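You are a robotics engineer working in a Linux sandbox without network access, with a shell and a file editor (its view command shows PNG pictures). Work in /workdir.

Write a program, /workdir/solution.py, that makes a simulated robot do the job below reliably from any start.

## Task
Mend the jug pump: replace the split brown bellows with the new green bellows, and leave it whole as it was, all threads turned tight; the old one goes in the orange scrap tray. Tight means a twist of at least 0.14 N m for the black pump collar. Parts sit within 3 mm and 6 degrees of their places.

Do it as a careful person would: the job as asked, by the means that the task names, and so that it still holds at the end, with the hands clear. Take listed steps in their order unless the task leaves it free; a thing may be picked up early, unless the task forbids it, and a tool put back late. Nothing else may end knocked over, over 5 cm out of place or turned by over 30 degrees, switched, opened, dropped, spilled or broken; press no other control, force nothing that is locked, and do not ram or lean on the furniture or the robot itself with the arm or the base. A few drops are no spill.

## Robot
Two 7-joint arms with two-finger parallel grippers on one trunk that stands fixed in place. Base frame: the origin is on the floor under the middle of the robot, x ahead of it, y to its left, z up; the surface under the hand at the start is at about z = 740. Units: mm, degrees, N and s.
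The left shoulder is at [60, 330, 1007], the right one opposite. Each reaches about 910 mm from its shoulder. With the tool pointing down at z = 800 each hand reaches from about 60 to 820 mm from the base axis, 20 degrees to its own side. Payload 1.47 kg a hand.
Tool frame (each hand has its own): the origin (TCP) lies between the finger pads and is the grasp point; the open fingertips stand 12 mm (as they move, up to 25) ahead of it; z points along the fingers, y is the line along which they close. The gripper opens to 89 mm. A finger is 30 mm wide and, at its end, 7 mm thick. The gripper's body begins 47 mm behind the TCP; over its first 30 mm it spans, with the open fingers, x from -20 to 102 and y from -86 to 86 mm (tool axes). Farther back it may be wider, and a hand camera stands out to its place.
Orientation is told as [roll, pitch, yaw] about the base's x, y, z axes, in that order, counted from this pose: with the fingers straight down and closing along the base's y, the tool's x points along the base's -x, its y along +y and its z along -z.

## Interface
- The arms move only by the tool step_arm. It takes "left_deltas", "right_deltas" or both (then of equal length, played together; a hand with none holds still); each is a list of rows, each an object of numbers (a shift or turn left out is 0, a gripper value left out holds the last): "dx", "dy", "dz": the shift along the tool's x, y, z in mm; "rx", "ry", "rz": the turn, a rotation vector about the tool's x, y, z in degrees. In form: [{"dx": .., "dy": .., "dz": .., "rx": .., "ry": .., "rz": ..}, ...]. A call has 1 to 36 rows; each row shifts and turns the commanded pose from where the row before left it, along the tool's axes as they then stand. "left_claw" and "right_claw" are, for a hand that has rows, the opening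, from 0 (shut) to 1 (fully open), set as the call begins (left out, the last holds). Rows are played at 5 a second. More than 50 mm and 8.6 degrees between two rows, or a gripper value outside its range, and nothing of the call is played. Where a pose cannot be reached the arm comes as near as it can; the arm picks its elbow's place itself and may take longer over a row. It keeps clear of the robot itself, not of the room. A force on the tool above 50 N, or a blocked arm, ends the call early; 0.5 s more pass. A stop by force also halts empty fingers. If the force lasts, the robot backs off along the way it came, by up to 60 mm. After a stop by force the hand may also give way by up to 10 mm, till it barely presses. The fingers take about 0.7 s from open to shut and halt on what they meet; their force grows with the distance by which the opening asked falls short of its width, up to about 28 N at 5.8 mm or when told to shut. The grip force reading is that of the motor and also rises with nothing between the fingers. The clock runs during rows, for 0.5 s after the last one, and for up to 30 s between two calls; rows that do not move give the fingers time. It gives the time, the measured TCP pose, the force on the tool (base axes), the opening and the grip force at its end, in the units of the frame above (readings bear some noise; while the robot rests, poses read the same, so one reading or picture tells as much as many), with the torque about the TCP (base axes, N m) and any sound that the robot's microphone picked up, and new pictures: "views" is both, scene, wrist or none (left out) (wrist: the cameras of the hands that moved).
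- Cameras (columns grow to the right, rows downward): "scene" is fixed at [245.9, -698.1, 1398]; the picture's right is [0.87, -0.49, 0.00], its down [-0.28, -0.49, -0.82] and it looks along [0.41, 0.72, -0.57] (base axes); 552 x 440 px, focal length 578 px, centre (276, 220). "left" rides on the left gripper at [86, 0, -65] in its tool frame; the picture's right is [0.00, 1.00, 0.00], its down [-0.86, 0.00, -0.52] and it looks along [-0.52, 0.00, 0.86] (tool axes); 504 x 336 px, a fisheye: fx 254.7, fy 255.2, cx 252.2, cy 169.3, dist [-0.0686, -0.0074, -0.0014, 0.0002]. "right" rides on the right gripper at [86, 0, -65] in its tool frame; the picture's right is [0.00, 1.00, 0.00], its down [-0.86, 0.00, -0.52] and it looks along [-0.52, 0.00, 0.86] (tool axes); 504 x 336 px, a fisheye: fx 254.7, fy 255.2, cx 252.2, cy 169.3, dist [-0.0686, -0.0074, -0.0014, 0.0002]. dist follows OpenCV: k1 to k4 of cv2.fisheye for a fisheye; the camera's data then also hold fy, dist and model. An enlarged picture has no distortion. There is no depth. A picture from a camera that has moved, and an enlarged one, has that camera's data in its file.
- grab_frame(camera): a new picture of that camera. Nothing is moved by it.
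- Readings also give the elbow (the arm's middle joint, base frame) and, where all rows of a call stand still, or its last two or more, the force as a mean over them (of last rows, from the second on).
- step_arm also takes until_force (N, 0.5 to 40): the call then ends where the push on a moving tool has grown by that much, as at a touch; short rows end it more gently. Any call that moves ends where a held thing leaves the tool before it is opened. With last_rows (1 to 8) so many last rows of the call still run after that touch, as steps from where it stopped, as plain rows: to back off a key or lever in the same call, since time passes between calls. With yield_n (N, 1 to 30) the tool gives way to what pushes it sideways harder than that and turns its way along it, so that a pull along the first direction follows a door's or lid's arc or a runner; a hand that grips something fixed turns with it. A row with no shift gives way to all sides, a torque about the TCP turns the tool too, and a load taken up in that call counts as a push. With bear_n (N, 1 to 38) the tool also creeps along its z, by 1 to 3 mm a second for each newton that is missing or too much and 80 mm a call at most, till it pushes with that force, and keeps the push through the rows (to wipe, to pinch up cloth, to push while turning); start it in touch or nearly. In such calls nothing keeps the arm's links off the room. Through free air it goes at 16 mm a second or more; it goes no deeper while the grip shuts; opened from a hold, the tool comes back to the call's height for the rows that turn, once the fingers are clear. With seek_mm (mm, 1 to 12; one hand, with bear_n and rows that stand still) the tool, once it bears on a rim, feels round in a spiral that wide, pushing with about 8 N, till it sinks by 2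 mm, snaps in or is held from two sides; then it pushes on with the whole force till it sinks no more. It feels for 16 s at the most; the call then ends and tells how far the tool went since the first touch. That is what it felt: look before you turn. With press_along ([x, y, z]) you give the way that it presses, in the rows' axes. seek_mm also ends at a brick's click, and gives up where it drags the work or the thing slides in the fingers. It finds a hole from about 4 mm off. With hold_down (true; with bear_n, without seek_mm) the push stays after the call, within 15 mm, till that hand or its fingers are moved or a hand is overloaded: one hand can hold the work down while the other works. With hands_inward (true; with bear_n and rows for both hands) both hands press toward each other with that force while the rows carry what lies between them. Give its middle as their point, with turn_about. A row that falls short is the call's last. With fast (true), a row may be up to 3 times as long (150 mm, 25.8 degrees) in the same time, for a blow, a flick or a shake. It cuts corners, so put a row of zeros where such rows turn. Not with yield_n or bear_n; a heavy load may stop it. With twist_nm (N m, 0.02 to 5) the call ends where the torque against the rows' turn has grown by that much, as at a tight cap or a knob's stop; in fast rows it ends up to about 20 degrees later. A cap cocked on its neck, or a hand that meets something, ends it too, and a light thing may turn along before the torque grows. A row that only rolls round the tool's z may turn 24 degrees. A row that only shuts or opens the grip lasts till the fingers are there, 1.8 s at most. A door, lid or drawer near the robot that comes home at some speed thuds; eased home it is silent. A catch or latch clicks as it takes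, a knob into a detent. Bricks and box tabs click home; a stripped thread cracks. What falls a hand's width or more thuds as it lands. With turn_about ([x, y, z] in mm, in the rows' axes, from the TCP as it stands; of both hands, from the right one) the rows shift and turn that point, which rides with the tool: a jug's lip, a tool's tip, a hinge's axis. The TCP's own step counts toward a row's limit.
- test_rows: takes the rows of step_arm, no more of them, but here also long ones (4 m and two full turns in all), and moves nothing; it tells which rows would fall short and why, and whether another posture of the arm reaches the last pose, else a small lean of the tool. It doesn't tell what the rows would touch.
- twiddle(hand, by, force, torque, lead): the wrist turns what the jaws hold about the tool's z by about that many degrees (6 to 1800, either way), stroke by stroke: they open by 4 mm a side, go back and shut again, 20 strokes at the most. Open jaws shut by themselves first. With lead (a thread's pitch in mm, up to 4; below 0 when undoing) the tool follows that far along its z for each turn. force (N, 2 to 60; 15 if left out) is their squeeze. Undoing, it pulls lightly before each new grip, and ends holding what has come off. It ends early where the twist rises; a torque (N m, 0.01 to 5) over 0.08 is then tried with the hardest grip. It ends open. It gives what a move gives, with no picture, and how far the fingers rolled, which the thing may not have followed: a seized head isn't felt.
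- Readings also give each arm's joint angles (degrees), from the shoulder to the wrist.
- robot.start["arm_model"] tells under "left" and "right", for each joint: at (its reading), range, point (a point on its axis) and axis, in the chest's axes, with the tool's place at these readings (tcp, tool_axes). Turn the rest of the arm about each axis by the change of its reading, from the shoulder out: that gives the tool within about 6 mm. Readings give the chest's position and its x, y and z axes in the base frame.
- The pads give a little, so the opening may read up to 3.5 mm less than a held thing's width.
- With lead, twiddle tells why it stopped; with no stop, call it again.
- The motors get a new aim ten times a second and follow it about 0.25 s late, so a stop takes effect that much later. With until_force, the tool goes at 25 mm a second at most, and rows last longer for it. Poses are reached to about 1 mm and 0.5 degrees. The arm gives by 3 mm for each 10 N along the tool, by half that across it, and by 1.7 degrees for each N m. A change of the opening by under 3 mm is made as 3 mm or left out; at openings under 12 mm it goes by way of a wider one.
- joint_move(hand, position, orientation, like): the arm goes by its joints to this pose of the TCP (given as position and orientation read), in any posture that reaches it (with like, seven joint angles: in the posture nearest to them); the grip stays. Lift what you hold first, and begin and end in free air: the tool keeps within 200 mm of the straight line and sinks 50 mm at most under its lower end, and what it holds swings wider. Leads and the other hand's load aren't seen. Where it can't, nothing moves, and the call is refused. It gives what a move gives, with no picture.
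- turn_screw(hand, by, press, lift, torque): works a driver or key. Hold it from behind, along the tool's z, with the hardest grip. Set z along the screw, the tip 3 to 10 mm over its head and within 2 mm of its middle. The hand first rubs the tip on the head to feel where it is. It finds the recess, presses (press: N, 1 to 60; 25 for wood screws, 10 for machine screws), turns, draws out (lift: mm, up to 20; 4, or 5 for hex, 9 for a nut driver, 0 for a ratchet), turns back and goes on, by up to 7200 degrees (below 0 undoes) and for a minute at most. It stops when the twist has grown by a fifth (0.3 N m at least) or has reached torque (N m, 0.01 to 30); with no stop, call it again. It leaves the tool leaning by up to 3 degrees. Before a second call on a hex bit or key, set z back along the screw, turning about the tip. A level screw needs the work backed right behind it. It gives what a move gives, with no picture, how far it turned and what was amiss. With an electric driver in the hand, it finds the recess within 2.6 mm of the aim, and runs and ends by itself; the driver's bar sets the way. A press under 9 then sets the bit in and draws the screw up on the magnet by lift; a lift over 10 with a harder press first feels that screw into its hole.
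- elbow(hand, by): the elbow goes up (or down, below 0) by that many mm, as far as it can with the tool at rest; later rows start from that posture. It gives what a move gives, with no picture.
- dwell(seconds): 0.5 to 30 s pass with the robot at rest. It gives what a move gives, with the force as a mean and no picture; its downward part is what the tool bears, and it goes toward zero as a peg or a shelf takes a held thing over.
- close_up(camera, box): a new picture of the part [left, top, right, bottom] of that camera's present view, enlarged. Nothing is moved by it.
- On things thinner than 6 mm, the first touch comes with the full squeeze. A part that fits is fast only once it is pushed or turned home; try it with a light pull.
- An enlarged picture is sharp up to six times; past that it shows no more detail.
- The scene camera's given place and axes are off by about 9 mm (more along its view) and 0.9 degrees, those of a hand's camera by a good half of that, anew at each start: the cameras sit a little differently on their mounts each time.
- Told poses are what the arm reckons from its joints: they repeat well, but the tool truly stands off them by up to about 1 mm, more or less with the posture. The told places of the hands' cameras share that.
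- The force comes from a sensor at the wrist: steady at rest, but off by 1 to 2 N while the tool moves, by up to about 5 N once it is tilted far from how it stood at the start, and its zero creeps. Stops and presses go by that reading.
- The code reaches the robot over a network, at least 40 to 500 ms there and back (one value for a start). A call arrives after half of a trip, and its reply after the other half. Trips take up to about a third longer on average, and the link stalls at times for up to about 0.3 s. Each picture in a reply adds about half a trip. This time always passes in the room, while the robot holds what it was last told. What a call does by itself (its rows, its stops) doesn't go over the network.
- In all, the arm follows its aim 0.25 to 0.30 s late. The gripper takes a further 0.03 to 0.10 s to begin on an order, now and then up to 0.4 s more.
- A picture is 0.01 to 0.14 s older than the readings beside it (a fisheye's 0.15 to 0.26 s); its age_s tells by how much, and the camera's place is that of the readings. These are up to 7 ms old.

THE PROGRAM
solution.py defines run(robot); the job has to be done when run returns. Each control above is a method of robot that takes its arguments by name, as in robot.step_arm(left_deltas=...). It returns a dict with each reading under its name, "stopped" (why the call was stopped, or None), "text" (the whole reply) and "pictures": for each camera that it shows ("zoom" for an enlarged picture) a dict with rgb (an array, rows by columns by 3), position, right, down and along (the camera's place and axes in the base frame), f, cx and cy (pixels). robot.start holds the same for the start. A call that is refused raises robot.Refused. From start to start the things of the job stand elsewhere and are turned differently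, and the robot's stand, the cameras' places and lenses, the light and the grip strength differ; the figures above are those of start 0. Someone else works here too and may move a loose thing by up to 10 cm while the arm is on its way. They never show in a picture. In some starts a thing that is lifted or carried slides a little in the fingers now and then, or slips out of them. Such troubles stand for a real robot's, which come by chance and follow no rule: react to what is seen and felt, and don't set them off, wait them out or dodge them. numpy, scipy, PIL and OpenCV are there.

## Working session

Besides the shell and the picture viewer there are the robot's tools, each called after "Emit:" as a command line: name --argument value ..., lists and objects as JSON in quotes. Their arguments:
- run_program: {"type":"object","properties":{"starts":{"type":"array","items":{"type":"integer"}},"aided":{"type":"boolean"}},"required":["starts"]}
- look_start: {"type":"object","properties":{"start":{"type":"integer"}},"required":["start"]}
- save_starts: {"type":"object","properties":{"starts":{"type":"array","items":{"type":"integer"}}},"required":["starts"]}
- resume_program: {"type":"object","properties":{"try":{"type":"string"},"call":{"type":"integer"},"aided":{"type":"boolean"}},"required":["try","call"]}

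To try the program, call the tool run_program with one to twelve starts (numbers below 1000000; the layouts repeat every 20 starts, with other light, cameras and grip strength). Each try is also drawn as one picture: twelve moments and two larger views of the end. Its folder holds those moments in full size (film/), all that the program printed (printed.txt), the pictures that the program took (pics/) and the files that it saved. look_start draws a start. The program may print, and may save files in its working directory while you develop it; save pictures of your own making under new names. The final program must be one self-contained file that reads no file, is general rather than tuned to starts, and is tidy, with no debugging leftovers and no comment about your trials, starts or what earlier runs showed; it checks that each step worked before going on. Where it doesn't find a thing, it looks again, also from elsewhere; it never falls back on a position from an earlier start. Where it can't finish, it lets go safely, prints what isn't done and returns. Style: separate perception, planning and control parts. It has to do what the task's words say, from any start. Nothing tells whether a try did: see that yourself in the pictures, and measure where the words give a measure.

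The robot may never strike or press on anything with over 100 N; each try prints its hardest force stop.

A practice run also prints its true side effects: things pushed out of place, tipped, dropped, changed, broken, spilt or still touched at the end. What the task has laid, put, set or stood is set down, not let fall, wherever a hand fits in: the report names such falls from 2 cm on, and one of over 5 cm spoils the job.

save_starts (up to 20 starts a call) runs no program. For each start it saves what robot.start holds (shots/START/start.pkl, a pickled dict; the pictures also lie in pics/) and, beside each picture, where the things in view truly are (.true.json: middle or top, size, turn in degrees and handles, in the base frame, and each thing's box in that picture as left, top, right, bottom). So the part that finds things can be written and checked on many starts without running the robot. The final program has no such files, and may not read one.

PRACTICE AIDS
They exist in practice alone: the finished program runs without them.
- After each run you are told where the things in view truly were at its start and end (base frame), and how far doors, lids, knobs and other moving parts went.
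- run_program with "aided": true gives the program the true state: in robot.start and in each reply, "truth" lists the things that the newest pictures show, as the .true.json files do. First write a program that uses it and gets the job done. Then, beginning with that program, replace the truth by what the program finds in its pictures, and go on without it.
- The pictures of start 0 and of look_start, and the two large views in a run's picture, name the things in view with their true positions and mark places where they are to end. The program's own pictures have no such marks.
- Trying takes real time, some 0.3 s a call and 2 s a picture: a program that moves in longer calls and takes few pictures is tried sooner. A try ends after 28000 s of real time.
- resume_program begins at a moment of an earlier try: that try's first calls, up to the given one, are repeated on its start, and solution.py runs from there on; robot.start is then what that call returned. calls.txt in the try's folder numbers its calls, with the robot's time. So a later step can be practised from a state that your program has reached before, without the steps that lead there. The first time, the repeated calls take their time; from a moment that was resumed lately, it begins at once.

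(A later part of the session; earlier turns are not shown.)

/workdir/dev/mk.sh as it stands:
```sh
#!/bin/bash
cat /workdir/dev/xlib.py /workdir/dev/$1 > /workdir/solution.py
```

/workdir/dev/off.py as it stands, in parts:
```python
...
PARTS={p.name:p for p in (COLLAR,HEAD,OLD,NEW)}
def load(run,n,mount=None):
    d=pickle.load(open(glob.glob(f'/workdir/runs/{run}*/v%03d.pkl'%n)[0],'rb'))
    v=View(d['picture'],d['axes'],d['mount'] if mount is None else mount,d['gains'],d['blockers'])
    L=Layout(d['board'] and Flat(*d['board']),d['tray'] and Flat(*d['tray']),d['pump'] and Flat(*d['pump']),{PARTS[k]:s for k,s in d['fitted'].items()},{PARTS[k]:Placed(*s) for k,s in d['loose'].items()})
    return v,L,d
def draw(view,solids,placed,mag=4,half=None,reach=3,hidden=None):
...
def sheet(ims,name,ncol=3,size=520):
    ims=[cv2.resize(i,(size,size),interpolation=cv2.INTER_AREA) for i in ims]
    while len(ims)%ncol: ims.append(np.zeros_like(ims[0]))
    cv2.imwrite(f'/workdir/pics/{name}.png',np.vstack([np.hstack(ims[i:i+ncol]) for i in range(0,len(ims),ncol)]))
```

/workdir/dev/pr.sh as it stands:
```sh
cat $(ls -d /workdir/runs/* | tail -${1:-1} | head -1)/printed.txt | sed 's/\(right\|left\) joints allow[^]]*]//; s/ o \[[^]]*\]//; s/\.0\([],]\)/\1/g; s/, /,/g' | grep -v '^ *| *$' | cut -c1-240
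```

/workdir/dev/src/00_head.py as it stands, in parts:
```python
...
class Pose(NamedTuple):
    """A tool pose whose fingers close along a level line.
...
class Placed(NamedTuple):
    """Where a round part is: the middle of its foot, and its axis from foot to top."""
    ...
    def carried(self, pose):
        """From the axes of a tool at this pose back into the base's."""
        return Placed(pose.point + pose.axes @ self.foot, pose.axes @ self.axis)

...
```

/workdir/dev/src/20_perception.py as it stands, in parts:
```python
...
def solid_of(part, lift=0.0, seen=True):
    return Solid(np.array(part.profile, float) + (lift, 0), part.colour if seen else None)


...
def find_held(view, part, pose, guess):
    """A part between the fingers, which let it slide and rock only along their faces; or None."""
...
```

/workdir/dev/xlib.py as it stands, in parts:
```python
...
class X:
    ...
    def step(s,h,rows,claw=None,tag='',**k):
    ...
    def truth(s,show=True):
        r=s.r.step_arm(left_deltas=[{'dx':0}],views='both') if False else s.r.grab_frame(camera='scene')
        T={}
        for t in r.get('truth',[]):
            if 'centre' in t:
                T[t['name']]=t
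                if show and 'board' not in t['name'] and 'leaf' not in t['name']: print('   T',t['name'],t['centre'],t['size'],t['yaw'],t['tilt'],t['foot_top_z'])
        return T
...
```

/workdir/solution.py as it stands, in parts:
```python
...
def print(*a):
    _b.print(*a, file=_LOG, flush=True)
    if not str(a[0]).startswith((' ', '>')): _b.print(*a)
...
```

```bash
cd /workdir; cut -c1-200 runs/013_start2/log.txt; wc -l dev/src/*
```

```text
  look 3 c4 l [398.6 -21.3 1011.5] -171/0 pump [-4.3 0.4] new [-3.5 -1.2 -0.0] 0 0.2s
  look 4 c6 l [404.7 -17.9 946.2] -85/0 pump [-1.0 -2.6] new [-0.7 -6.7 -0.0] 0 0.2s
  look 5 c8 l [408.1 -21.1 1010.6] -0/-0 pump [2.8 -1.3] new [4.5 -4.3 -0.0] 0 0.2s
  look 6 c10 l [411.6 -19.6 945.6] 85/-0 pump [1.3 3.7] 0.1s
 studied left mount [0.26, -1.28, -3.35, 0.21, -0.65, -0.71] pump [408.7 -17.8 748.0] 2.0 true [409.0 -18.0 805.0] 2.0
  look 7 c13 r [408.9 -17.5 1011.0] -83/-0 pump [4.0 -7.1] new [4.3 -6.9 -0.0] 0 0.2s
  look 8 c15 r [413.5 -25.1 945.8] 0/-0 pump [6.2 4.6] new [7.0 6.6 -0.0] 0 0.2s
  look 9 c17 r [415.5 -13.1 1010.2] 87/-0 pump [-4.9 9.3] 0.1s
  look 10 c19 r [404.7 -8.6 946.9] 173/-0 pump [-8.5 -2.3] new [-9.3 -1.3 -0.0] 0 0.2s
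 studied right mount [-5.7, 3.38, 1.19, -0.24, -0.63, 0.12] pump [407.9 -17.3 748.0] 2.0 true [409.0 -18.0 805.0] 2.0
> unscrew c19 t 50.4
> hold_pump c19 t 50.4
  look 11 c28 l [373.7 -18.0 948.0] 2/86 pump [-1.7 0.1] 0.2s
  look 12 c30 l [371.9 -19.3 811.9] 2/86 pump [-0.3 0.4] new [-0.1 0.8 -0.1] 0 0.2s
  holder left side 2 facing 2 q [19.5 52.8 52.3 136.7 -127.0 116.6 154.6] w 55.6
  look 13 c35 r [409.4 -18.2 946.6] -43/-0 pump [-0.1 -0.1] new [-0.4 1.7 -0.1] 0 0.2s
   turn 47.0 seat 103.75 Tz 0.00 Fz 0.2 False
   c42 r [408.4 -17.8 875.5] F [-0.2 -1.1 -2.6] Tz 0.0 w 58.0 stopped in row 3 (right hand): the force on the tool changed by as much as was asked; the commanded pose now l | right joints allow a turn
   turn 47.0 seat 104.50 Tz 0.00 Fz 0.5 False
   c47 r [408.1 -17.8 877.6] F [0.2 -0.8 -1.5] Tz 0.02 w 58.0 stopped in row 4 (right hand): the force on the tool changed by as much as was asked; the commanded pose now l | right joints allow a turn
   turn 47.0 seat 105.25 Tz 0.00 Fz 0.0 False
   c53 r [408.0 -17.7 878.2] F [0.0 -0.4 -1.4] Tz 0.02 w 58.0 stopped in row 4 (right hand): the force on the tool changed by as much as was asked; the commanded pose now l | right joints allow a turn
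   turn 47.0 seat 106.00 Tz -0.02 Fz 0.5 False
   c59 r [408.0 -17.9 879.2] F [-0.1 -1.2 -1.3] Tz 0.0 w 58.0 stopped in row 4 (right hand): the force on the tool changed by as much as was asked; the commanded pose now l | right joints allow a turn
   turn 47.0 seat 106.75 Tz 0.02 Fz 0.2 False
   c65 r [408.3 -17.8 880.0] F [-0.5 -1.0 -1.0] Tz 0.0 w 58.0 stopped in row 4 (right hand): the force on the tool changed by as much as was asked; the commanded pose now l | right joints allow a turn
   turn 47.0 seat 107.50 Tz 0.02 Fz 0.0 False
   c71 r [408.1 -17.9 880.2] F [-0.5 -1.2 -1.5] Tz 0.01 w 58.0 stopped in row 4 (right hand): the force on the tool changed by as much as was asked; the commanded pose now l | right joints allow a tur
   turn 47.0 seat 108.25 Tz -0.03 Fz -0.5 False
   c77 r [408.0 -18.4 881.7] F [-1.0 -1.8 0.4] Tz -0.02 w 58.0 stopped in row 5 (right hand): the force on the tool changed by as much as was asked; the commanded pose now l | right joints allow a tur
   turn 47.0 seat 109.00 Tz 0.01 Fz 1.6 False
> put right board c84 t 168.7
  look 14 c88 r [306.9 -207.2 797.0] 6/0 HELD col [0.1 -0.3 17.5] tilt 0.6 err [-0.1 -0.1 0.5] true tilt 1 0.2s
   c92 r [306.6 -207.3 769.8] F [-0.5 -0.2 0.1] Tz 0.01 w 57.5 stopped in row 3 (right hand): the force on the tool changed by as much as was asked; the commanded pose now l | right joints allow a tur
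  look 15 c96 r [306.3 -207.1 827.1] 7/-1 col [0.4 0.2 -0.0] 0 0.2s
> take head board c105 t 204.1
  look 16 c107 r [406.8 -17.5 952.4] 42/0 pump [-0.4 0.6] 0.6s
> put right board c113 t 218.2
  look 17 c117 r [349.0 95.8 802.9] 56/-0 HELD hea [0.7 -0.7 28.9] tilt 2.8 err [1.4 -0.5 0.1] true tilt 0 new [2.7 0.4 -0.1] 0 0.4s
   c121 r [347.8 93.7 778.9] F [-0.5 -0.2 0.1] Tz 0.01 w 44.7 stopped in row 4 (right hand): the force on the tool changed by as much as was asked; the commanded pose now l | right joints allow a turn
  look 18 c125 r [348.1 94.0 845.3] 56/3 hea [-0.2 0.8 -1.0] 0 new [1.8 0.7 -0.1] 0 0.5s
> take old bellows tray c125 t 234.5
  look 19 c128 r [407.9 -18.4 949.3] 42/-0 pump [0.1 0.6] hea [-0.4 1.0 -1.0] 0 0.7s
> put right tray c134 t 249.8
  look 20 c138 r [420.3 -212.5 868.7] 38/0 pump [-0.4 0.9] HELD old [-0.9 -1.0 65.9] tilt 0.2 err [0.7 -0.7 0.2] true tilt 0 0.2s
   c142 r [419.7 -215.5 818.2] F [-0.3 0.1 0.5] Tz 0.01 w 37.6 stopped in row 13 (right hand): the force on the tool changed by as much as was asked; the commanded pose now  | right joints allow a tur
  look 21 c146 r [419.5 -215.7 875.9] 38/0 pump [-0.3 1.2] col [-3.1 0.7 -0.0] 0 old [-0.5 0.8 0.0] 0 0.8s
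> take new bellows pump c146 t 267.3
  look 22 c149 l [477.2 138.3 874.4] -25/-0 pump [0.7 -1.7] hea [-1.2 -0.4 -1.0] 0 new [0.3 0.7 -0.1] 0 0.2s
> put left pump c155 t 283.8
  look 23 c159 l [372.5 -3.1 954.1] -25/0 pump [0.6 0.5] col [8.5 6.0 17.5] 100 hea [3.7 -4.8 4.6] 82 HELD new [0.5 0.0 64.2] tilt 0.8 err [0.6 -0.6 -1.9] true tilt 0 old [1.2 0.0 0.0] 0 1.6s
   c163 l [407.1 -16.9 889.4] F [-0.1 0.2 0.5] Tz 0.0 w 37.6 stopped in row 18 (left hand): the force on the tool changed by as much as was asked; the commanded pose now l | left joints allow a turn a
  look 24 c167 l [406.8 -17.5 947.0] -25/1 pump [0.6 0.1] hea [3.0 -3.5 2.8] 84 old [1.2 -0.8 0.0] 0 1.4s
> take head pump c167 t 303.3
  look 25 c170 l [338.0 104.6 859.4] -19/-0 pump [1.9 -0.2] hea [0.7 0.4 -1.0] 0 0.1s
  look 26 c172 l [349.2 95.1 837.8] -19/0 pump [1.9 -0.2] hea [0.5 0.7 -1.0] 0 0.1s
> put left pump c178 t 319.5
  look 27 c182 l [373.9 -2.2 940.8] -25/-0 pump [0.7 0.3] col [5.2 3.3 18.1] 97 HELD hea [1.1 -0.5 27.1] tilt 1.5 err [1.5 -0.3 -0.7] true tilt 1 old [1.5 -0.2 0.0] 0 0.8s
   c186 l [406.5 -17.7 892.6] F [0.3 0.8 0.7] Tz 0.0 w 44.7 stopped in row 12 (left hand): the force on the tool changed by as much as was asked; the commanded pose now l | left joints allow a turn ab
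  look 28 c190 l [406.3 -18.9 961.1] -25/1 pump [0.5 -0.0] old [1.2 -0.7 -0.0] 0 0.7s
> take collar pump c190 t 337.4
  look 29 c193 r [304.9 -211.5 860.6] 6/0 pump [-0.2 1.1] col [-0.2 0.6 0.0] 0 1.1s
> put right pump c199 t 355.5
  look 30 c203 r [371.6 -31.9 949.5] 22/0 pump [0.2 0.4] HELD col [-0.7 -0.7 23.3] tilt 0.6 err [0.1 -0.5 -0.2] true tilt 0 old [-0.1 -0.6 -0.0] 0 0.2s
   c207 r [409.6 -18.9 880.6] F [-1.0 -0.1 -0.2] Tz 0.02 w 57.5 stopped in row 19 (right hand): the force on the tool changed by as much as was asked; the commanded pose now  | right joints allow a tu
  look 31 c211 r [409.5 -18.2 961.0] 22/0 pump [-0.2 0.8] old [-0.3 -0.8 -0.0] 0 0.2s
> screw_tight c211 t 375.8
> hold_pump c211 t 375.8
  look 32 c220 l [373.9 -19.2 948.2] 2/86 pump [-1.2 0.0] old [3.7 -16.4 -12.7] 91 1.0s
  look 33 c222 l [373.1 -19.9 812.4] 2/86 pump [-0.6 0.4] old [1.0 -5.9 0.0] 0 0.9s
  holder left side 2 facing 2 q [20.1 52.7 52.0 136.3 -126.7 116.4 154.7] w 55.6
  look 34 c227 r [408.2 -20.0 944.8] 47/0 pump [-0.3 0.9] old [-0.2 -1.2 0.0] 0 0.2s
   turn -43.0 seat 108.25 Tz 0.04 Fz 1.7 False
   turn -43.0 seat 107.50 Tz 0.02 Fz 1.5 False
   turn -43.0 seat 106.75 Tz 0.03 Fz 2.7 False
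   turn -43.0 seat 106.00 Tz 0.04 Fz 2.8 False
   turn -43.0 seat 105.25 Tz 0.03 Fz 4.8 False
   turn -43.0 seat 104.50 Tz 0.03 Fz 1.9 False
   turn -43.0 seat 103.75 Tz 0.04 Fz 6.0 False
   c261 r [409.3 -19.7 871.1] F [-0.2 -0.2 -0.4] Tz -0.11 w 57.5 stopped in row 16 (right hand): the torque grew by the amount asked; the commanded pose is now the measured on | right joints allow a t
   turn -28.8 seat 103.12 Tz -0.11 Fz -0.4 True
   turn -29.8 seat 103.11 Tz 0.12 Fz -0.2 False
   turn -30.8 seat 103.10 Tz 0.18 Fz 0.5 False
   turn -31.8 seat 103.09 Tz 0.17 Fz -0.3 False
   turn -32.8 seat 103.09 Tz 0.14 Fz 0.1 False
   turn -33.8 seat 103.08 Tz 0.17 Fz 1.7 False
   turn -34.8 seat 103.07 Tz 0.19 Fz -0.3 False
   turn -35.8 seat 103.06 Tz 0.22 Fz -0.2 False
   turn -36.8 seat 103.05 Tz 0.22 Fz -0.2 False
   turn -37.8 seat 103.04 Tz 0.21 Fz 0.1 False
   turn -38.8 seat 103.04 Tz 0.15 Fz -0.5 False
   turn -39.8 seat 103.03 Tz 0.22 Fz 0.5 False
   turn -40.8 seat 103.02 Tz 0.22 Fz -0.1 False
   turn -41.8 seat 103.01 Tz 0.21 Fz 1.7 False
   turn -42.8 seat 103.00 Tz 0.21 Fz -0.5 False
   turn 46.0 seat 102.99 Tz 0.19 Fz 1.3 False
   turn 45.0 seat 102.99 Tz 0.22 Fz 2.4 False
   turn 44.0 seat 102.98 Tz 0.26 Fz 1.8 False
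   turn 43.0 seat 102.97 Tz 0.35 Fz -0.5 False
The pump is mended.
  198 dev/src/00_head.py
  384 dev/src/20_perception.py
  327 dev/src/30_planning.py
  550 dev/src/40_control.py
 1459 total
```

View /workdir/runs/013_start2/film.png

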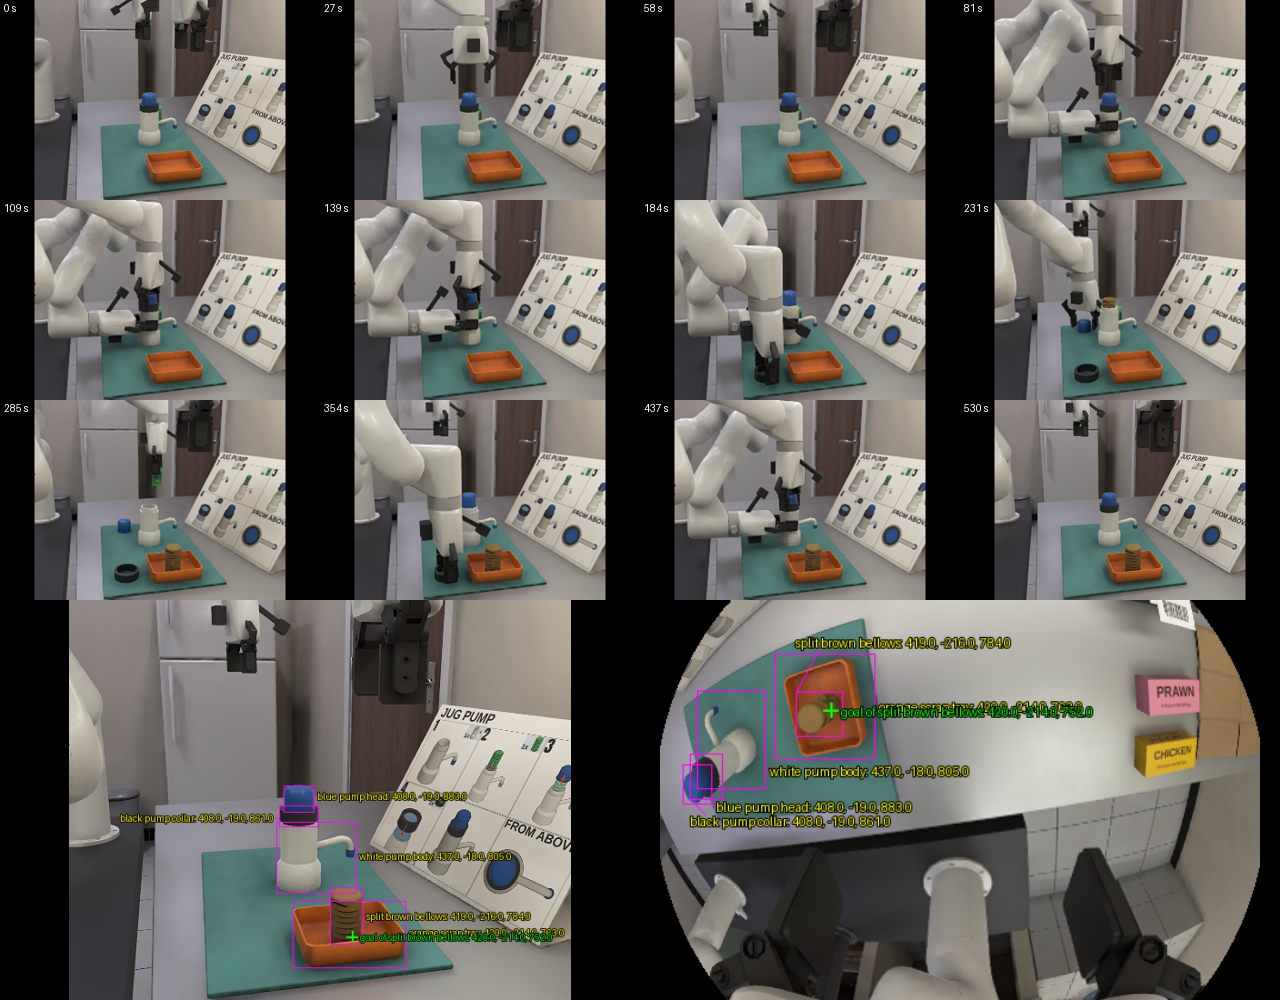

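```bash
cd /workdir/dev && cp ../solution.py /workdir/dev/first_full.py && sed -n 66,90p ../runs/013_start2/calls.txt | tr '\n' ';' && cat > e9.py <<'E'
def run(robot):
    x=X(robot); h='right'
    def show(tag):
        t=x.truth(False); c=t['black pump collar']; print('>>',tag,x.s['right_position'],x.s['right_wrist_force'],x.s['right_torque'][2],x.s['right_grip_width'],c['centre'],c['yaw'],c['foot_top_z'])
    show('begin')
    x.step(h,[{'dx':0}]*3,claw=0); show('shut')
    for k in range(4):
        x.step(h,[{'rz':-7.5,'dz':-1.35/12}]*3); show('turn')
    for k in range(5):
        x.step(h,[{'dz':-1.5}]); show('pull')
    x.step(h,[{'dz':-5}]*9); show('lift')
    for k in range(3):
        x.step(h,[{'rz':18,'dz':-.08}]*5); show('spin')
        x.step(h,[{'rz':-18,'dz':-.08}]*5); show('spin')
    for k in range(2):
        x.step(h,[{'rz':8,'dz':-.08}]*10); show('spin8')
        x.step(h,[{'rz':-8,'dz':-.08}]*10); show('spin8')
E
./mk.sh e9.py; grep -n "c77" ../runs/013_start2/log.txt | cut -c1-50
```

```text
66 135.5 s step_arm;67 136.8 s step_arm;68 138.5 s step_arm;69 140.2 s step_arm;70 143.3 s step_arm;71 144.8 s step_arm;72 145.7 s step_arm;73 147.0 s step_arm;74 148.7 s step_arm;75 150.2 s step_arm;76 153.3 s step_arm;77 154.9 s step_arm;78 155.8 s step_arm;79 157.2 s step_arm;80 158.8 s step_arm;81 160.6 s step_arm;82 163.7 s step_arm;83 165.3 s step_arm;84 168.7 s step_arm;85 171.3 s step_arm;86 173.6 s step_arm;87 175.5 s step_arm;88 176.6 s step_arm;89 178.5 s step_arm;90 179.7 s step_arm;30:   c77 r [408.0 -18.4 881.7] F [-1.0 -1.8 0.4] 
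```

Emit:
resume_program --try "013_start2" --call 80 --aided true

```text
start 2: the program ran to its end; ended at 200 s after 43 calls; force stops 0; side effects: pump body is still touched; pump collar is still touched; picture: runs/014_start2/film.png
truly, at the start (base frame, mm): white pump body middle [438.0, -17.0, 805.0], turned -88.0 degrees; new green bellows middle [475.0, 137.0, 780.0], turned -8.0 degrees; blue pump head middle [409.0, -18.0, 883.0], turned -88.0 degrees; black pump collar middle [409.0, -18.0, 861.0], turned -88.0 degrees; orange scrap tray top [420.0, -214.0, 752.0], turned -93.0 degrees; orange scrap tray middle [420.0, -214.0, 763.0], turned -93.0 degrees; teal drying board middle [399.0, -63.0, 744.0], turned -93.0 degrees; jug pump leaflet middle [713.0, -55.0, 873.0], turned -81.0 degrees
truly, at the end (base frame, mm): white pump body middle [438.0, -17.0, 812.0], turned -88.0 degrees; new green bellows middle [475.0, 137.0, 780.0], turned -8.0 degrees; blue pump head middle [408.0, -18.0, 889.0], turned -87.0 degrees; black pump collar middle [409.0, -17.0, 933.0], turned -81.0 degrees; orange scrap tray top [420.0, -214.0, 752.0], turned -93.0 degrees; teal drying board middle [399.0, -63.0, 744.0], turned -93.0 degrees; orange scrap tray middle [420.0, -214.0, 763.0], turned -93.0 degrees; jug pump leaflet middle [713.0, -55.0, 873.0], turned -81.0 degrees
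 -82.0 [917.0, 937.0]
 c[408.7 -17.8 935.3] right t 181.8 p [409.1, -17.8, 935.1] o [-0.1, 0.1, 137.3] F [-0.1, -0.1, -0.2] T [0.03, -0.04, 0.0] w 57.5 27.3 
    | right joints allow a turn about the tool's z of: [140.0, -250.0]
>> spin [409.1, -17.8, 935.1] [-0.1, -0.1, -0.2] 0.0 57.5 [409.0, -18.0, 928.0] -172.0 [918.0, 938.0]
 c[408.7 -17.8 935.7] right t 183.8 p [407.5, -16.6, 934.8] o [0.1, 0.0, -132.6] F [-0.5, -0.1, -0.5] T [0.02, -0.08, 0.01] w 57.5 26.9 
    | right joints allow a turn about the tool's z of: [230.0, -160.0]
>> spin [407.5, -16.6, 934.8] [-0.5, -0.1, -0.5] 0.01 57.5 [408.0, -16.0, 928.0] -82.0 [918.0, 938.0]
 c[408.7 -17.8 936.1] right t 185.8 p [408.8, -17.6, 936.2] o [0.0, -0.2, 137.1] F [0.0, -0.6, -0.2] T [0.08, -0.02, 0.0] w 57.5 26.1 
    | right joints allow a turn about the tool's z of: [140.0, -250.0]
>> spin [408.8, -17.6, 936.2] [0.0, -0.6, -0.2] 0.0 57.5 [408.0, -17.0, 929.0] -172.0 [919.0, 939.0]
 c[408.7 -17.8 936.5] right t 187.8 p [407.9, -16.5, 936.8] o [0.1, -0.1, -132.9] F [0.0, -0.2, -0.4] T [0.03, -0.02, 0.0] w 57.5 26.8 
    | right joints allow a turn about the tool's z of: [230.0, -160.0]
>> spin [407.9, -16.5, 936.8] [0.0, -0.2, -0.4] 0.0 57.5 [409.0, -17.0, 930.0] -82.0 [920.0, 940.0]
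 c[408.7 -17.8 937.3] right t 190.7 p [408.7, -17.6, 937.8] o [0.0, 0.1, 147.2] F [-0.5, 0.1, -0.6] T [-0.01, -0.1, 0.0] w 57.5 26.8 
    | right joints allow a turn about the tool's z of: [150.0, -240.0]
>> spin8 [408.7, -17.6, 937.8] [-0.5, 0.1, -0.6] 0.0 57.5 [409.0, -17.0, 931.0] -161.0 [920.0, 941.0]
 c[408.7 -17.8 938.1] right t 193.9 p [408.6, -17.5, 938.3] o [0.0, -0.1, -132.9] F [-0.2, -0.7, -0.4] T [0.09, -0.06, 0.01] w 57.5 26.5 
    | right joints allow a turn about the tool's z of: [230.0, -160.0]
>> spin8 [408.6, -17.5, 938.3] [-0.2, -0.7, -0.4] 0.01 57.5 [409.0, -17.0, 932.0] -82.0 [922.0, 942.0]
 c[408.7 -17.8 938.9] right t 196.9 p [408.4, -17.5, 939.0] o [-0.1, 0.1, 147.3] F [-0.2, -0.2, -0.8] T [0.03, -0.04, -0.01] w 57.5 26.6 
    | right joints allow a turn about the tool's z of: [150.0, -240.0]
>> spin8 [408.4, -17.5, 939.0] [-0.2, -0.2, -0.8] -0.01 57.5 [408.0, -17.0, 933.0] -162.0 [922.0, 943.0]
 c[408.7 -17.9 939.7] right t 199.9 p [408.4, -17.1, 940.1] o [-0.2, 0.0, -132.6] F [-0.5, -0.6, -0.5] T [0.08, -0.09, 0.01] w 57.5 27.1 
    | right joints allow a turn about the tool's z of: [230.0, -160.0]
>> spin8 [408.4, -17.1, 940.1] [-0.5, -0.6, -0.5] 0.01 57.5 [409.0, -17.0, 933.0] -81.0 [923.0, 943.0]
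```

```bash
cd /workdir; dev/pr.sh | grep '>>'
```

```text
>> begin [408.8,-17.7,880.3] [-0.1,0,0.1] 0.01 72.0 [409,-18,873] -177.0 [862,883]
>> shut [408.5,-17.7,880.2] [-0.6,-0.4,0.1] 0.0 58.0 [409,-18,873] -177.0 [862,883]
>> turn [408.5,-17.7,880.3] [-0.4,-0.4,0.3] -0.01 58.0 [409,-18,873] -155.0 [862,883]
>> turn [408.3,-17.8,880.4] [-0.4,-1.4,0.6] -0.02 58.0 [409,-18,873] -132.0 [863,883]
>> turn [408.4,-17.9,880.7] [-1.1,-2,-0.1] 0.0 58.0 [408,-18,873] -109.0 [863,883]
>> turn [408.6,-17.5,880.8] [-0.7,-2.2,0.8] 0.01 58.0 [409,-17,873] -87.0 [863,883]
>> pull [408.2,-17.8,882.1] [-0.3,-0.9,-0.4] 0.0 58.0 [409,-17,875] -87.0 [864,885]
>> pull [408.2,-17.2,883.6] [-0.8,-1.4,-0.9] 0.01 58.0 [409,-17,877] -87.0 [867,887]
>> pull [408.2,-17.5,885.3] [-0.7,0.1,0] 0.0 58.0 [409,-17,878] -87.0 [867,888]
>> pull [408.4,-17.4,887] [-0.3,-0.5,0] 0.01 58.0 [409,-17,880] -87.0 [869,890]
>> pull [408.4,-17.6,888.1] [-0.2,-0.1,-0.3] 0.01 58.0 [409,-17,881] -87.0 [870,891]
>> lift [408.4,-17.5,933.4] [-0.4,-0.4,-0.6] 0.0 58.0 [409,-17,926] -87.0 [916,936]
>> spin [408.9,-17.7,934.1] [0.3,0,0.2] 0.0 57.5 [409,-18,927] -172.0 [917,937]
>> spin [408.6,-17.4,933.8] [-0.1,0,-0.3] 0.0 57.5 [409,-17,927] -82.0 [917,937]
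>> spin [409.1,-17.8,935.1] [-0.1,-0.1,-0.2] 0.0 57.5 [409,-18,928] -172.0 [918,938]
>> spin [407.5,-16.6,934.8] [-0.5,-0.1,-0.5] 0.01 57.5 [408,-16,928] -82.0 [918,938]
>> spin [408.8,-17.6,936.2] [0,-0.6,-0.2] 0.0 57.5 [408,-17,929] -172.0 [919,939]
>> spin [407.9,-16.5,936.8] [0,-0.2,-0.4] 0.0 57.5 [409,-17,930] -82.0 [920,940]
>> spin8 [408.7,-17.6,937.8] [-0.5,0.1,-0.6] 0.0 57.5 [409,-17,931] -161.0 [920,941]
>> spin8 [408.6,-17.5,938.3] [-0.2,-0.7,-0.4] 0.01 57.5 [409,-17,932] -82.0 [922,942]
>> spin8 [408.4,-17.5,939] [-0.2,-0.2,-0.8] -0.01 57.5 [408,-17,933] -162.0 [922,943]
>> spin8 [408.4,-17.1,940.1] [-0.5,-0.6,-0.5] 0.01 57.5 [409,-17,933] -81.0 [923,943]
```

```bash
cd /workdir/dev && cat > e9.py <<'E'
def run(robot):
    x=X(robot); h='right'
    t=x.truth(False); c=t['black pump collar']; print('>>',x.s['right_position'],x.s['right_wrist_force'],x.s['left_position'],x.s['left_orientation'],x.s['left_wrist_force'],c['centre'],t['white pump body']['centre'])
E
./mk.sh e9.py
```

```text
(no output)
```

Emit:
resume_program --try "013_start2" --call 80 --aided true

```text
start 2: the program ran to its end; ended at 159 s after 1 calls; force stops 0; side effects: pump body is still touched; picture: runs/015_start2/film.png
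truly, at the start (base frame, mm): white pump body middle [438.0, -17.0, 805.0], turned -88.0 degrees; new green bellows middle [475.0, 137.0, 780.0], turned -8.0 degrees; blue pump head middle [409.0, -18.0, 883.0], turned -88.0 degrees; black pump collar middle [409.0, -18.0, 861.0], turned -88.0 degrees; orange scrap tray top [420.0, -214.0, 752.0], turned -93.0 degrees; orange scrap tray middle [420.0, -214.0, 763.0], turned -93.0 degrees; teal drying board middle [399.0, -63.0, 744.0], turned -93.0 degrees; jug pump leaflet middle [713.0, -55.0, 873.0], turned -81.0 degrees
truly, at the end (base frame, mm): white pump body middle [438.0, -17.0, 812.0], turned -88.0 degrees; new green bellows middle [475.0, 137.0, 780.0], turned -8.0 degrees; blue pump head middle [408.0, -18.0, 889.0], turned -88.0 degrees; black pump collar middle [409.0, -18.0, 873.0], turned -177.0 degrees; orange scrap tray top [420.0, -214.0, 752.0], turned -93.0 degrees; teal drying board middle [399.0, -63.0, 744.0], turned -93.0 degrees; orange scrap tray middle [420.0, -214.0, 763.0], turned -93.0 degrees; jug pump leaflet middle [713.0, -55.0, 873.0], turned -81.0 degrees
>> [408.8, -17.7, 880.3] [-0.1, 0.0, 0.1] [404.2, -18.4, 818.2] [5.6, 86.0, -172.2] [1.0, 2.5, -3.0] [409.0, -18.0, 873.0] [438.0, -17.0, 812.0]
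```

Emit:
resume_program --try "013_start2" --call 259 --aided true

```text
start 2: the program ran to its end; ended at 476 s after 1 calls; force stops 0; side effects: pump body is still touched; picture: runs/016_start2/film.png
truly, at the start (base frame, mm): white pump body middle [438.0, -17.0, 805.0], turned -88.0 degrees; new green bellows middle [475.0, 137.0, 780.0], turned -8.0 degrees; blue pump head middle [409.0, -18.0, 883.0], turned -88.0 degrees; black pump collar middle [409.0, -18.0, 861.0], turned -88.0 degrees; orange scrap tray top [420.0, -214.0, 752.0], turned -93.0 degrees; orange scrap tray middle [420.0, -214.0, 763.0], turned -93.0 degrees; teal drying board middle [399.0, -63.0, 744.0], turned -93.0 degrees; jug pump leaflet middle [713.0, -55.0, 873.0], turned -81.0 degrees
truly, at the end (base frame, mm): white pump body middle [438.0, -19.0, 805.0], turned -88.0 degrees; new green bellows middle [408.0, -20.0, 855.0], turned -13.0 degrees; blue pump head middle [409.0, -20.0, 883.0], turned -81.0 degrees; black pump collar middle [409.0, -20.0, 862.0], turned -12.0 degrees; split brown bellows middle [417.0, -217.0, 784.0], turned -91.0 degrees; orange scrap tray top [420.0, -214.0, 752.0], turned -93.0 degrees; teal drying board middle [399.0, -62.0, 744.0], turned -93.0 degrees; orange scrap tray middle [420.0, -214.0, 763.0], turned -93.0 degrees; jug pump leaflet middle [713.0, -55.0, 873.0], turned -81.0 degrees
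>> [407.6, -17.5, 872.2] [-1.2, 0.8, -0.1] [403.5, -19.7, 812.1] [1.5, 85.8, -176.4] [0.3, 3.0, -0.3] [409.0, -19.0, 862.0] [438.0, -19.0, 805.0]
```

```bash
cd /workdir; grep -E '^(turn|back|grip)' runs/010_start2/printed.txt | tail -28 | sed 's/ o \[[^]]*\]//' | cut -c1-150
```

```text
grip c[ 420.4 -213.5  818.6] right t 205.6 p [420.3, -213.6, 818.8] F [-0.3, -0.3, 0.0] T [0.05, -0.06, 0.0] w 61.9 0.1 
grip c[475. 137. 816.] right t 214.6 p [475.0, 136.9, 817.2] F [-0.2, -0.2, -0.3] T [0.03, -0.04, 0.01] w 37.6 27.6 
grip c[409.7 -18.4 891.9] right t 225.5 p [409.7, -18.4, 892.0] F [-0.4, -0.2, 0.0] T [0.04, -0.08, 0.01] w 62.4 0.0 
grip c[ 510. -100.  782.] right t 232.6 p [509.7, -100.2, 781.9] F [0.1, -0.6, 0.1] T [0.1, -0.03, 0.02] w 44.7 28.1 
grip c[410.8 -18.  897.1] right t 243.2 p [410.8, -18.0, 897.1] F [-0.6, -0.4, 0.2] T [0.06, -0.1, 0.01] w 76.0 0.1 
grip c[ 340.  -129.3  772. ] right t 250.7 p [340.4, -129.6, 771.8] F [-0.2, -0.3, 0.0] T [0.05, -0.06, 0.02] w 57.1 27.5 
turn c[409.  -18.  872.5] right t 267.6 p [408.5, -18.5, 873.1] F [-0.2, -0.1, 0.3] T [0.01, -0.06, 0.03] w 56.7 27.0 
grip c[409.  -18.  872.5] right t 269.4 p [408.4, -18.7, 872.1] F [-0.6, -0.3, 0.1] T [0.04, -0.1, 0.02] w 70.8 0.0 
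back c[409. -18. 873.] right t 272.5 p [408.3, -18.5, 872.3] F [-0.5, 0.3, -0.1] T [-0.03, -0.1, 0.02] w 71.2 0.1 
grip c[409. -18. 873.] right t 274.0 p [408.5, -18.4, 872.4] F [-1.4, 0.5, 0.4] T [-0.01, -0.02, 0.0] w 56.7 28.1 
turn c[409.  -18.  871.8] right t 278.7 p [408.4, -18.4, 871.7] F [-0.5, -0.1, 0.1] T [0.03, -0.04, 0.03] w 56.7 28.0 
grip c[409.  -18.  871.8] right t 280.5 p [408.4, -18.4, 871.7] F [-0.4, -0.3, 0.1] T [0.05, -0.07, 0.01] w 70.8 0.1 
back c[409.  -18.  872.3] right t 283.6 p [408.8, -18.5, 871.5] F [0.2, 0.0, 0.4] T [0.01, 0.01, 0.01] w 70.8 0.0 
grip c[409.  -18.  872.3] right t 285.1 p [408.4, -18.0, 871.8] F [-0.1, 0.3, 0.2] T [0.0, 0.0, 0.02] w 56.7 27.4 
turn c[409. -18. 871.] right t 288.2 p [408.3, -18.5, 871.1] F [-0.3, -0.3, 2.5] T [-0.01, 0.03, 0.02] w 56.7 28.0 
grip c[409. -18. 871.] right t 290.1 p [408.4, -18.7, 870.0] F [-0.2, -0.4, 0.3] T [0.07, -0.04, 0.01] w 70.8 0.0 
back c[409.  -18.  871.5] right t 293.1 p [408.4, -18.7, 869.9] F [-0.2, 0.0, 0.1] T [0.01, -0.05, 0.03] w 70.8 0.0 
grip c[409.  -18.  871.5] right t 294.9 p [408.3, -18.5, 870.0] F [-0.5, 0.3, -0.1] T [0.01, -0.05, 0.01] w 56.7 27.8 
turn c[409.  -18.  870.3] right t 298.4 p [408.6, -18.6, 869.4] F [-1.9, 0.2, 0.0] T [0.05, -0.04, 0.03] w 56.7 27.7 
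grip c[409.  -18.  870.3] right t 300.1 p [408.6, -18.7, 869.4] F [-0.2, -0.4, -0.2] T [0.08, -0.05, 0.01] w 70.8 0.0 
back c[409.  -18.  870.8] right t 303.2 p [408.6, -18.7, 869.4] F [-0.1, -0.1, -0.4] T [0.03, -0.02, 0.02] w 70.8 0.2 
grip c[409.  -18.  870.8] right t 304.9 p [408.4, -18.4, 869.5] F [-0.2, -0.5, 2.0] T [-0.03, 0.02, 0.03] w 56.7 28.3 
turn c[409.  -18.  869.5] right t 308.4 p [408.5, -18.4, 868.7] F [-1.1, -0.4, 2.9] T [-0.02, -0.05, 0.04] w 56.7 27.6 
grip c[409.  -18.  869.5] right t 310.3 p [408.4, -18.5, 867.7] F [-0.4, 0.0, 0.2] T [0.01, -0.08, 0.03] w 70.8 0.1 
back c[409. -18. 870.] right t 313.4 p [408.8, -18.6, 867.7] F [-0.4, -0.2, -0.1] T [0.04, -0.09, 0.02] w 70.8 0.0 
grip c[409. -18. 870.] right t 315.6 p [408.5, -18.2, 867.9] F [-0.5, -0.3, -0.1] T [0.09, -0.1, 0.01] w 56.7 27.5 
turn c[408.6 -18.2 867.8] right t 317.4 p [408.5, -18.3, 867.7] F [-0.4, -0.5, -0.4] T [0.09, -0.07, -0.02] w 56.7 27.9 stopped in row 4 (right hand):
```

```bash
cd /workdir/dev && cat > t1.py <<'E'
exec(open('off.py').read())
ims=[]
for n in (14,17,20,23,27,30):
    v,L,d=load('013',n); part=PARTS[d['part']]; pose=Pose(*d['pose'])
    h=find_held(v,part,pose,Placed(*d['held'])); print(n,d['held'],h)
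    v.blockers=v.blockers[:0]
    ims.append(draw(v,[solid_of(part)],h.carried(pose)))
sheet(ims,'a')
E
python3 t1.py
```

```text
14 (array([-0. ,  0. , 23.5]), array([ 0.,  0., -1.])) Placed(foot=array([ 0.1, -0.3, 17.5]), axis=array([-0., -0., -1.]))
17 (array([ 0.2,  0. , 30. ]), array([ 0., -0., -1.])) Placed(foot=array([ 0.7, -0.7, 28.9]), axis=array([ 0., -0., -1.]))
20 (array([-0.5,  0. , 66.4]), array([ 0.,  0., -1.])) Placed(foot=array([-0.9, -1. , 65.9]), axis=array([ 0., -0., -1.]))
23 (array([-0.1,  0. , 66.3]), array([ 0.,  0., -1.])) Placed(foot=array([ 0.5,  0. , 64.2]), axis=array([ 0., -0., -1.]))
27 (array([ 0.1,  0. , 29.1]), array([-0.,  0., -1.])) Placed(foot=array([ 1.1, -0.5, 27.1]), axis=array([ 0.,  0., -1.]))
30 (array([-0.4,  0. , 23.8]), array([ 0., -0., -1.])) Placed(foot=array([-0.7, -0.7, 23.3]), axis=array([ 0.,  0., -1.]))
```

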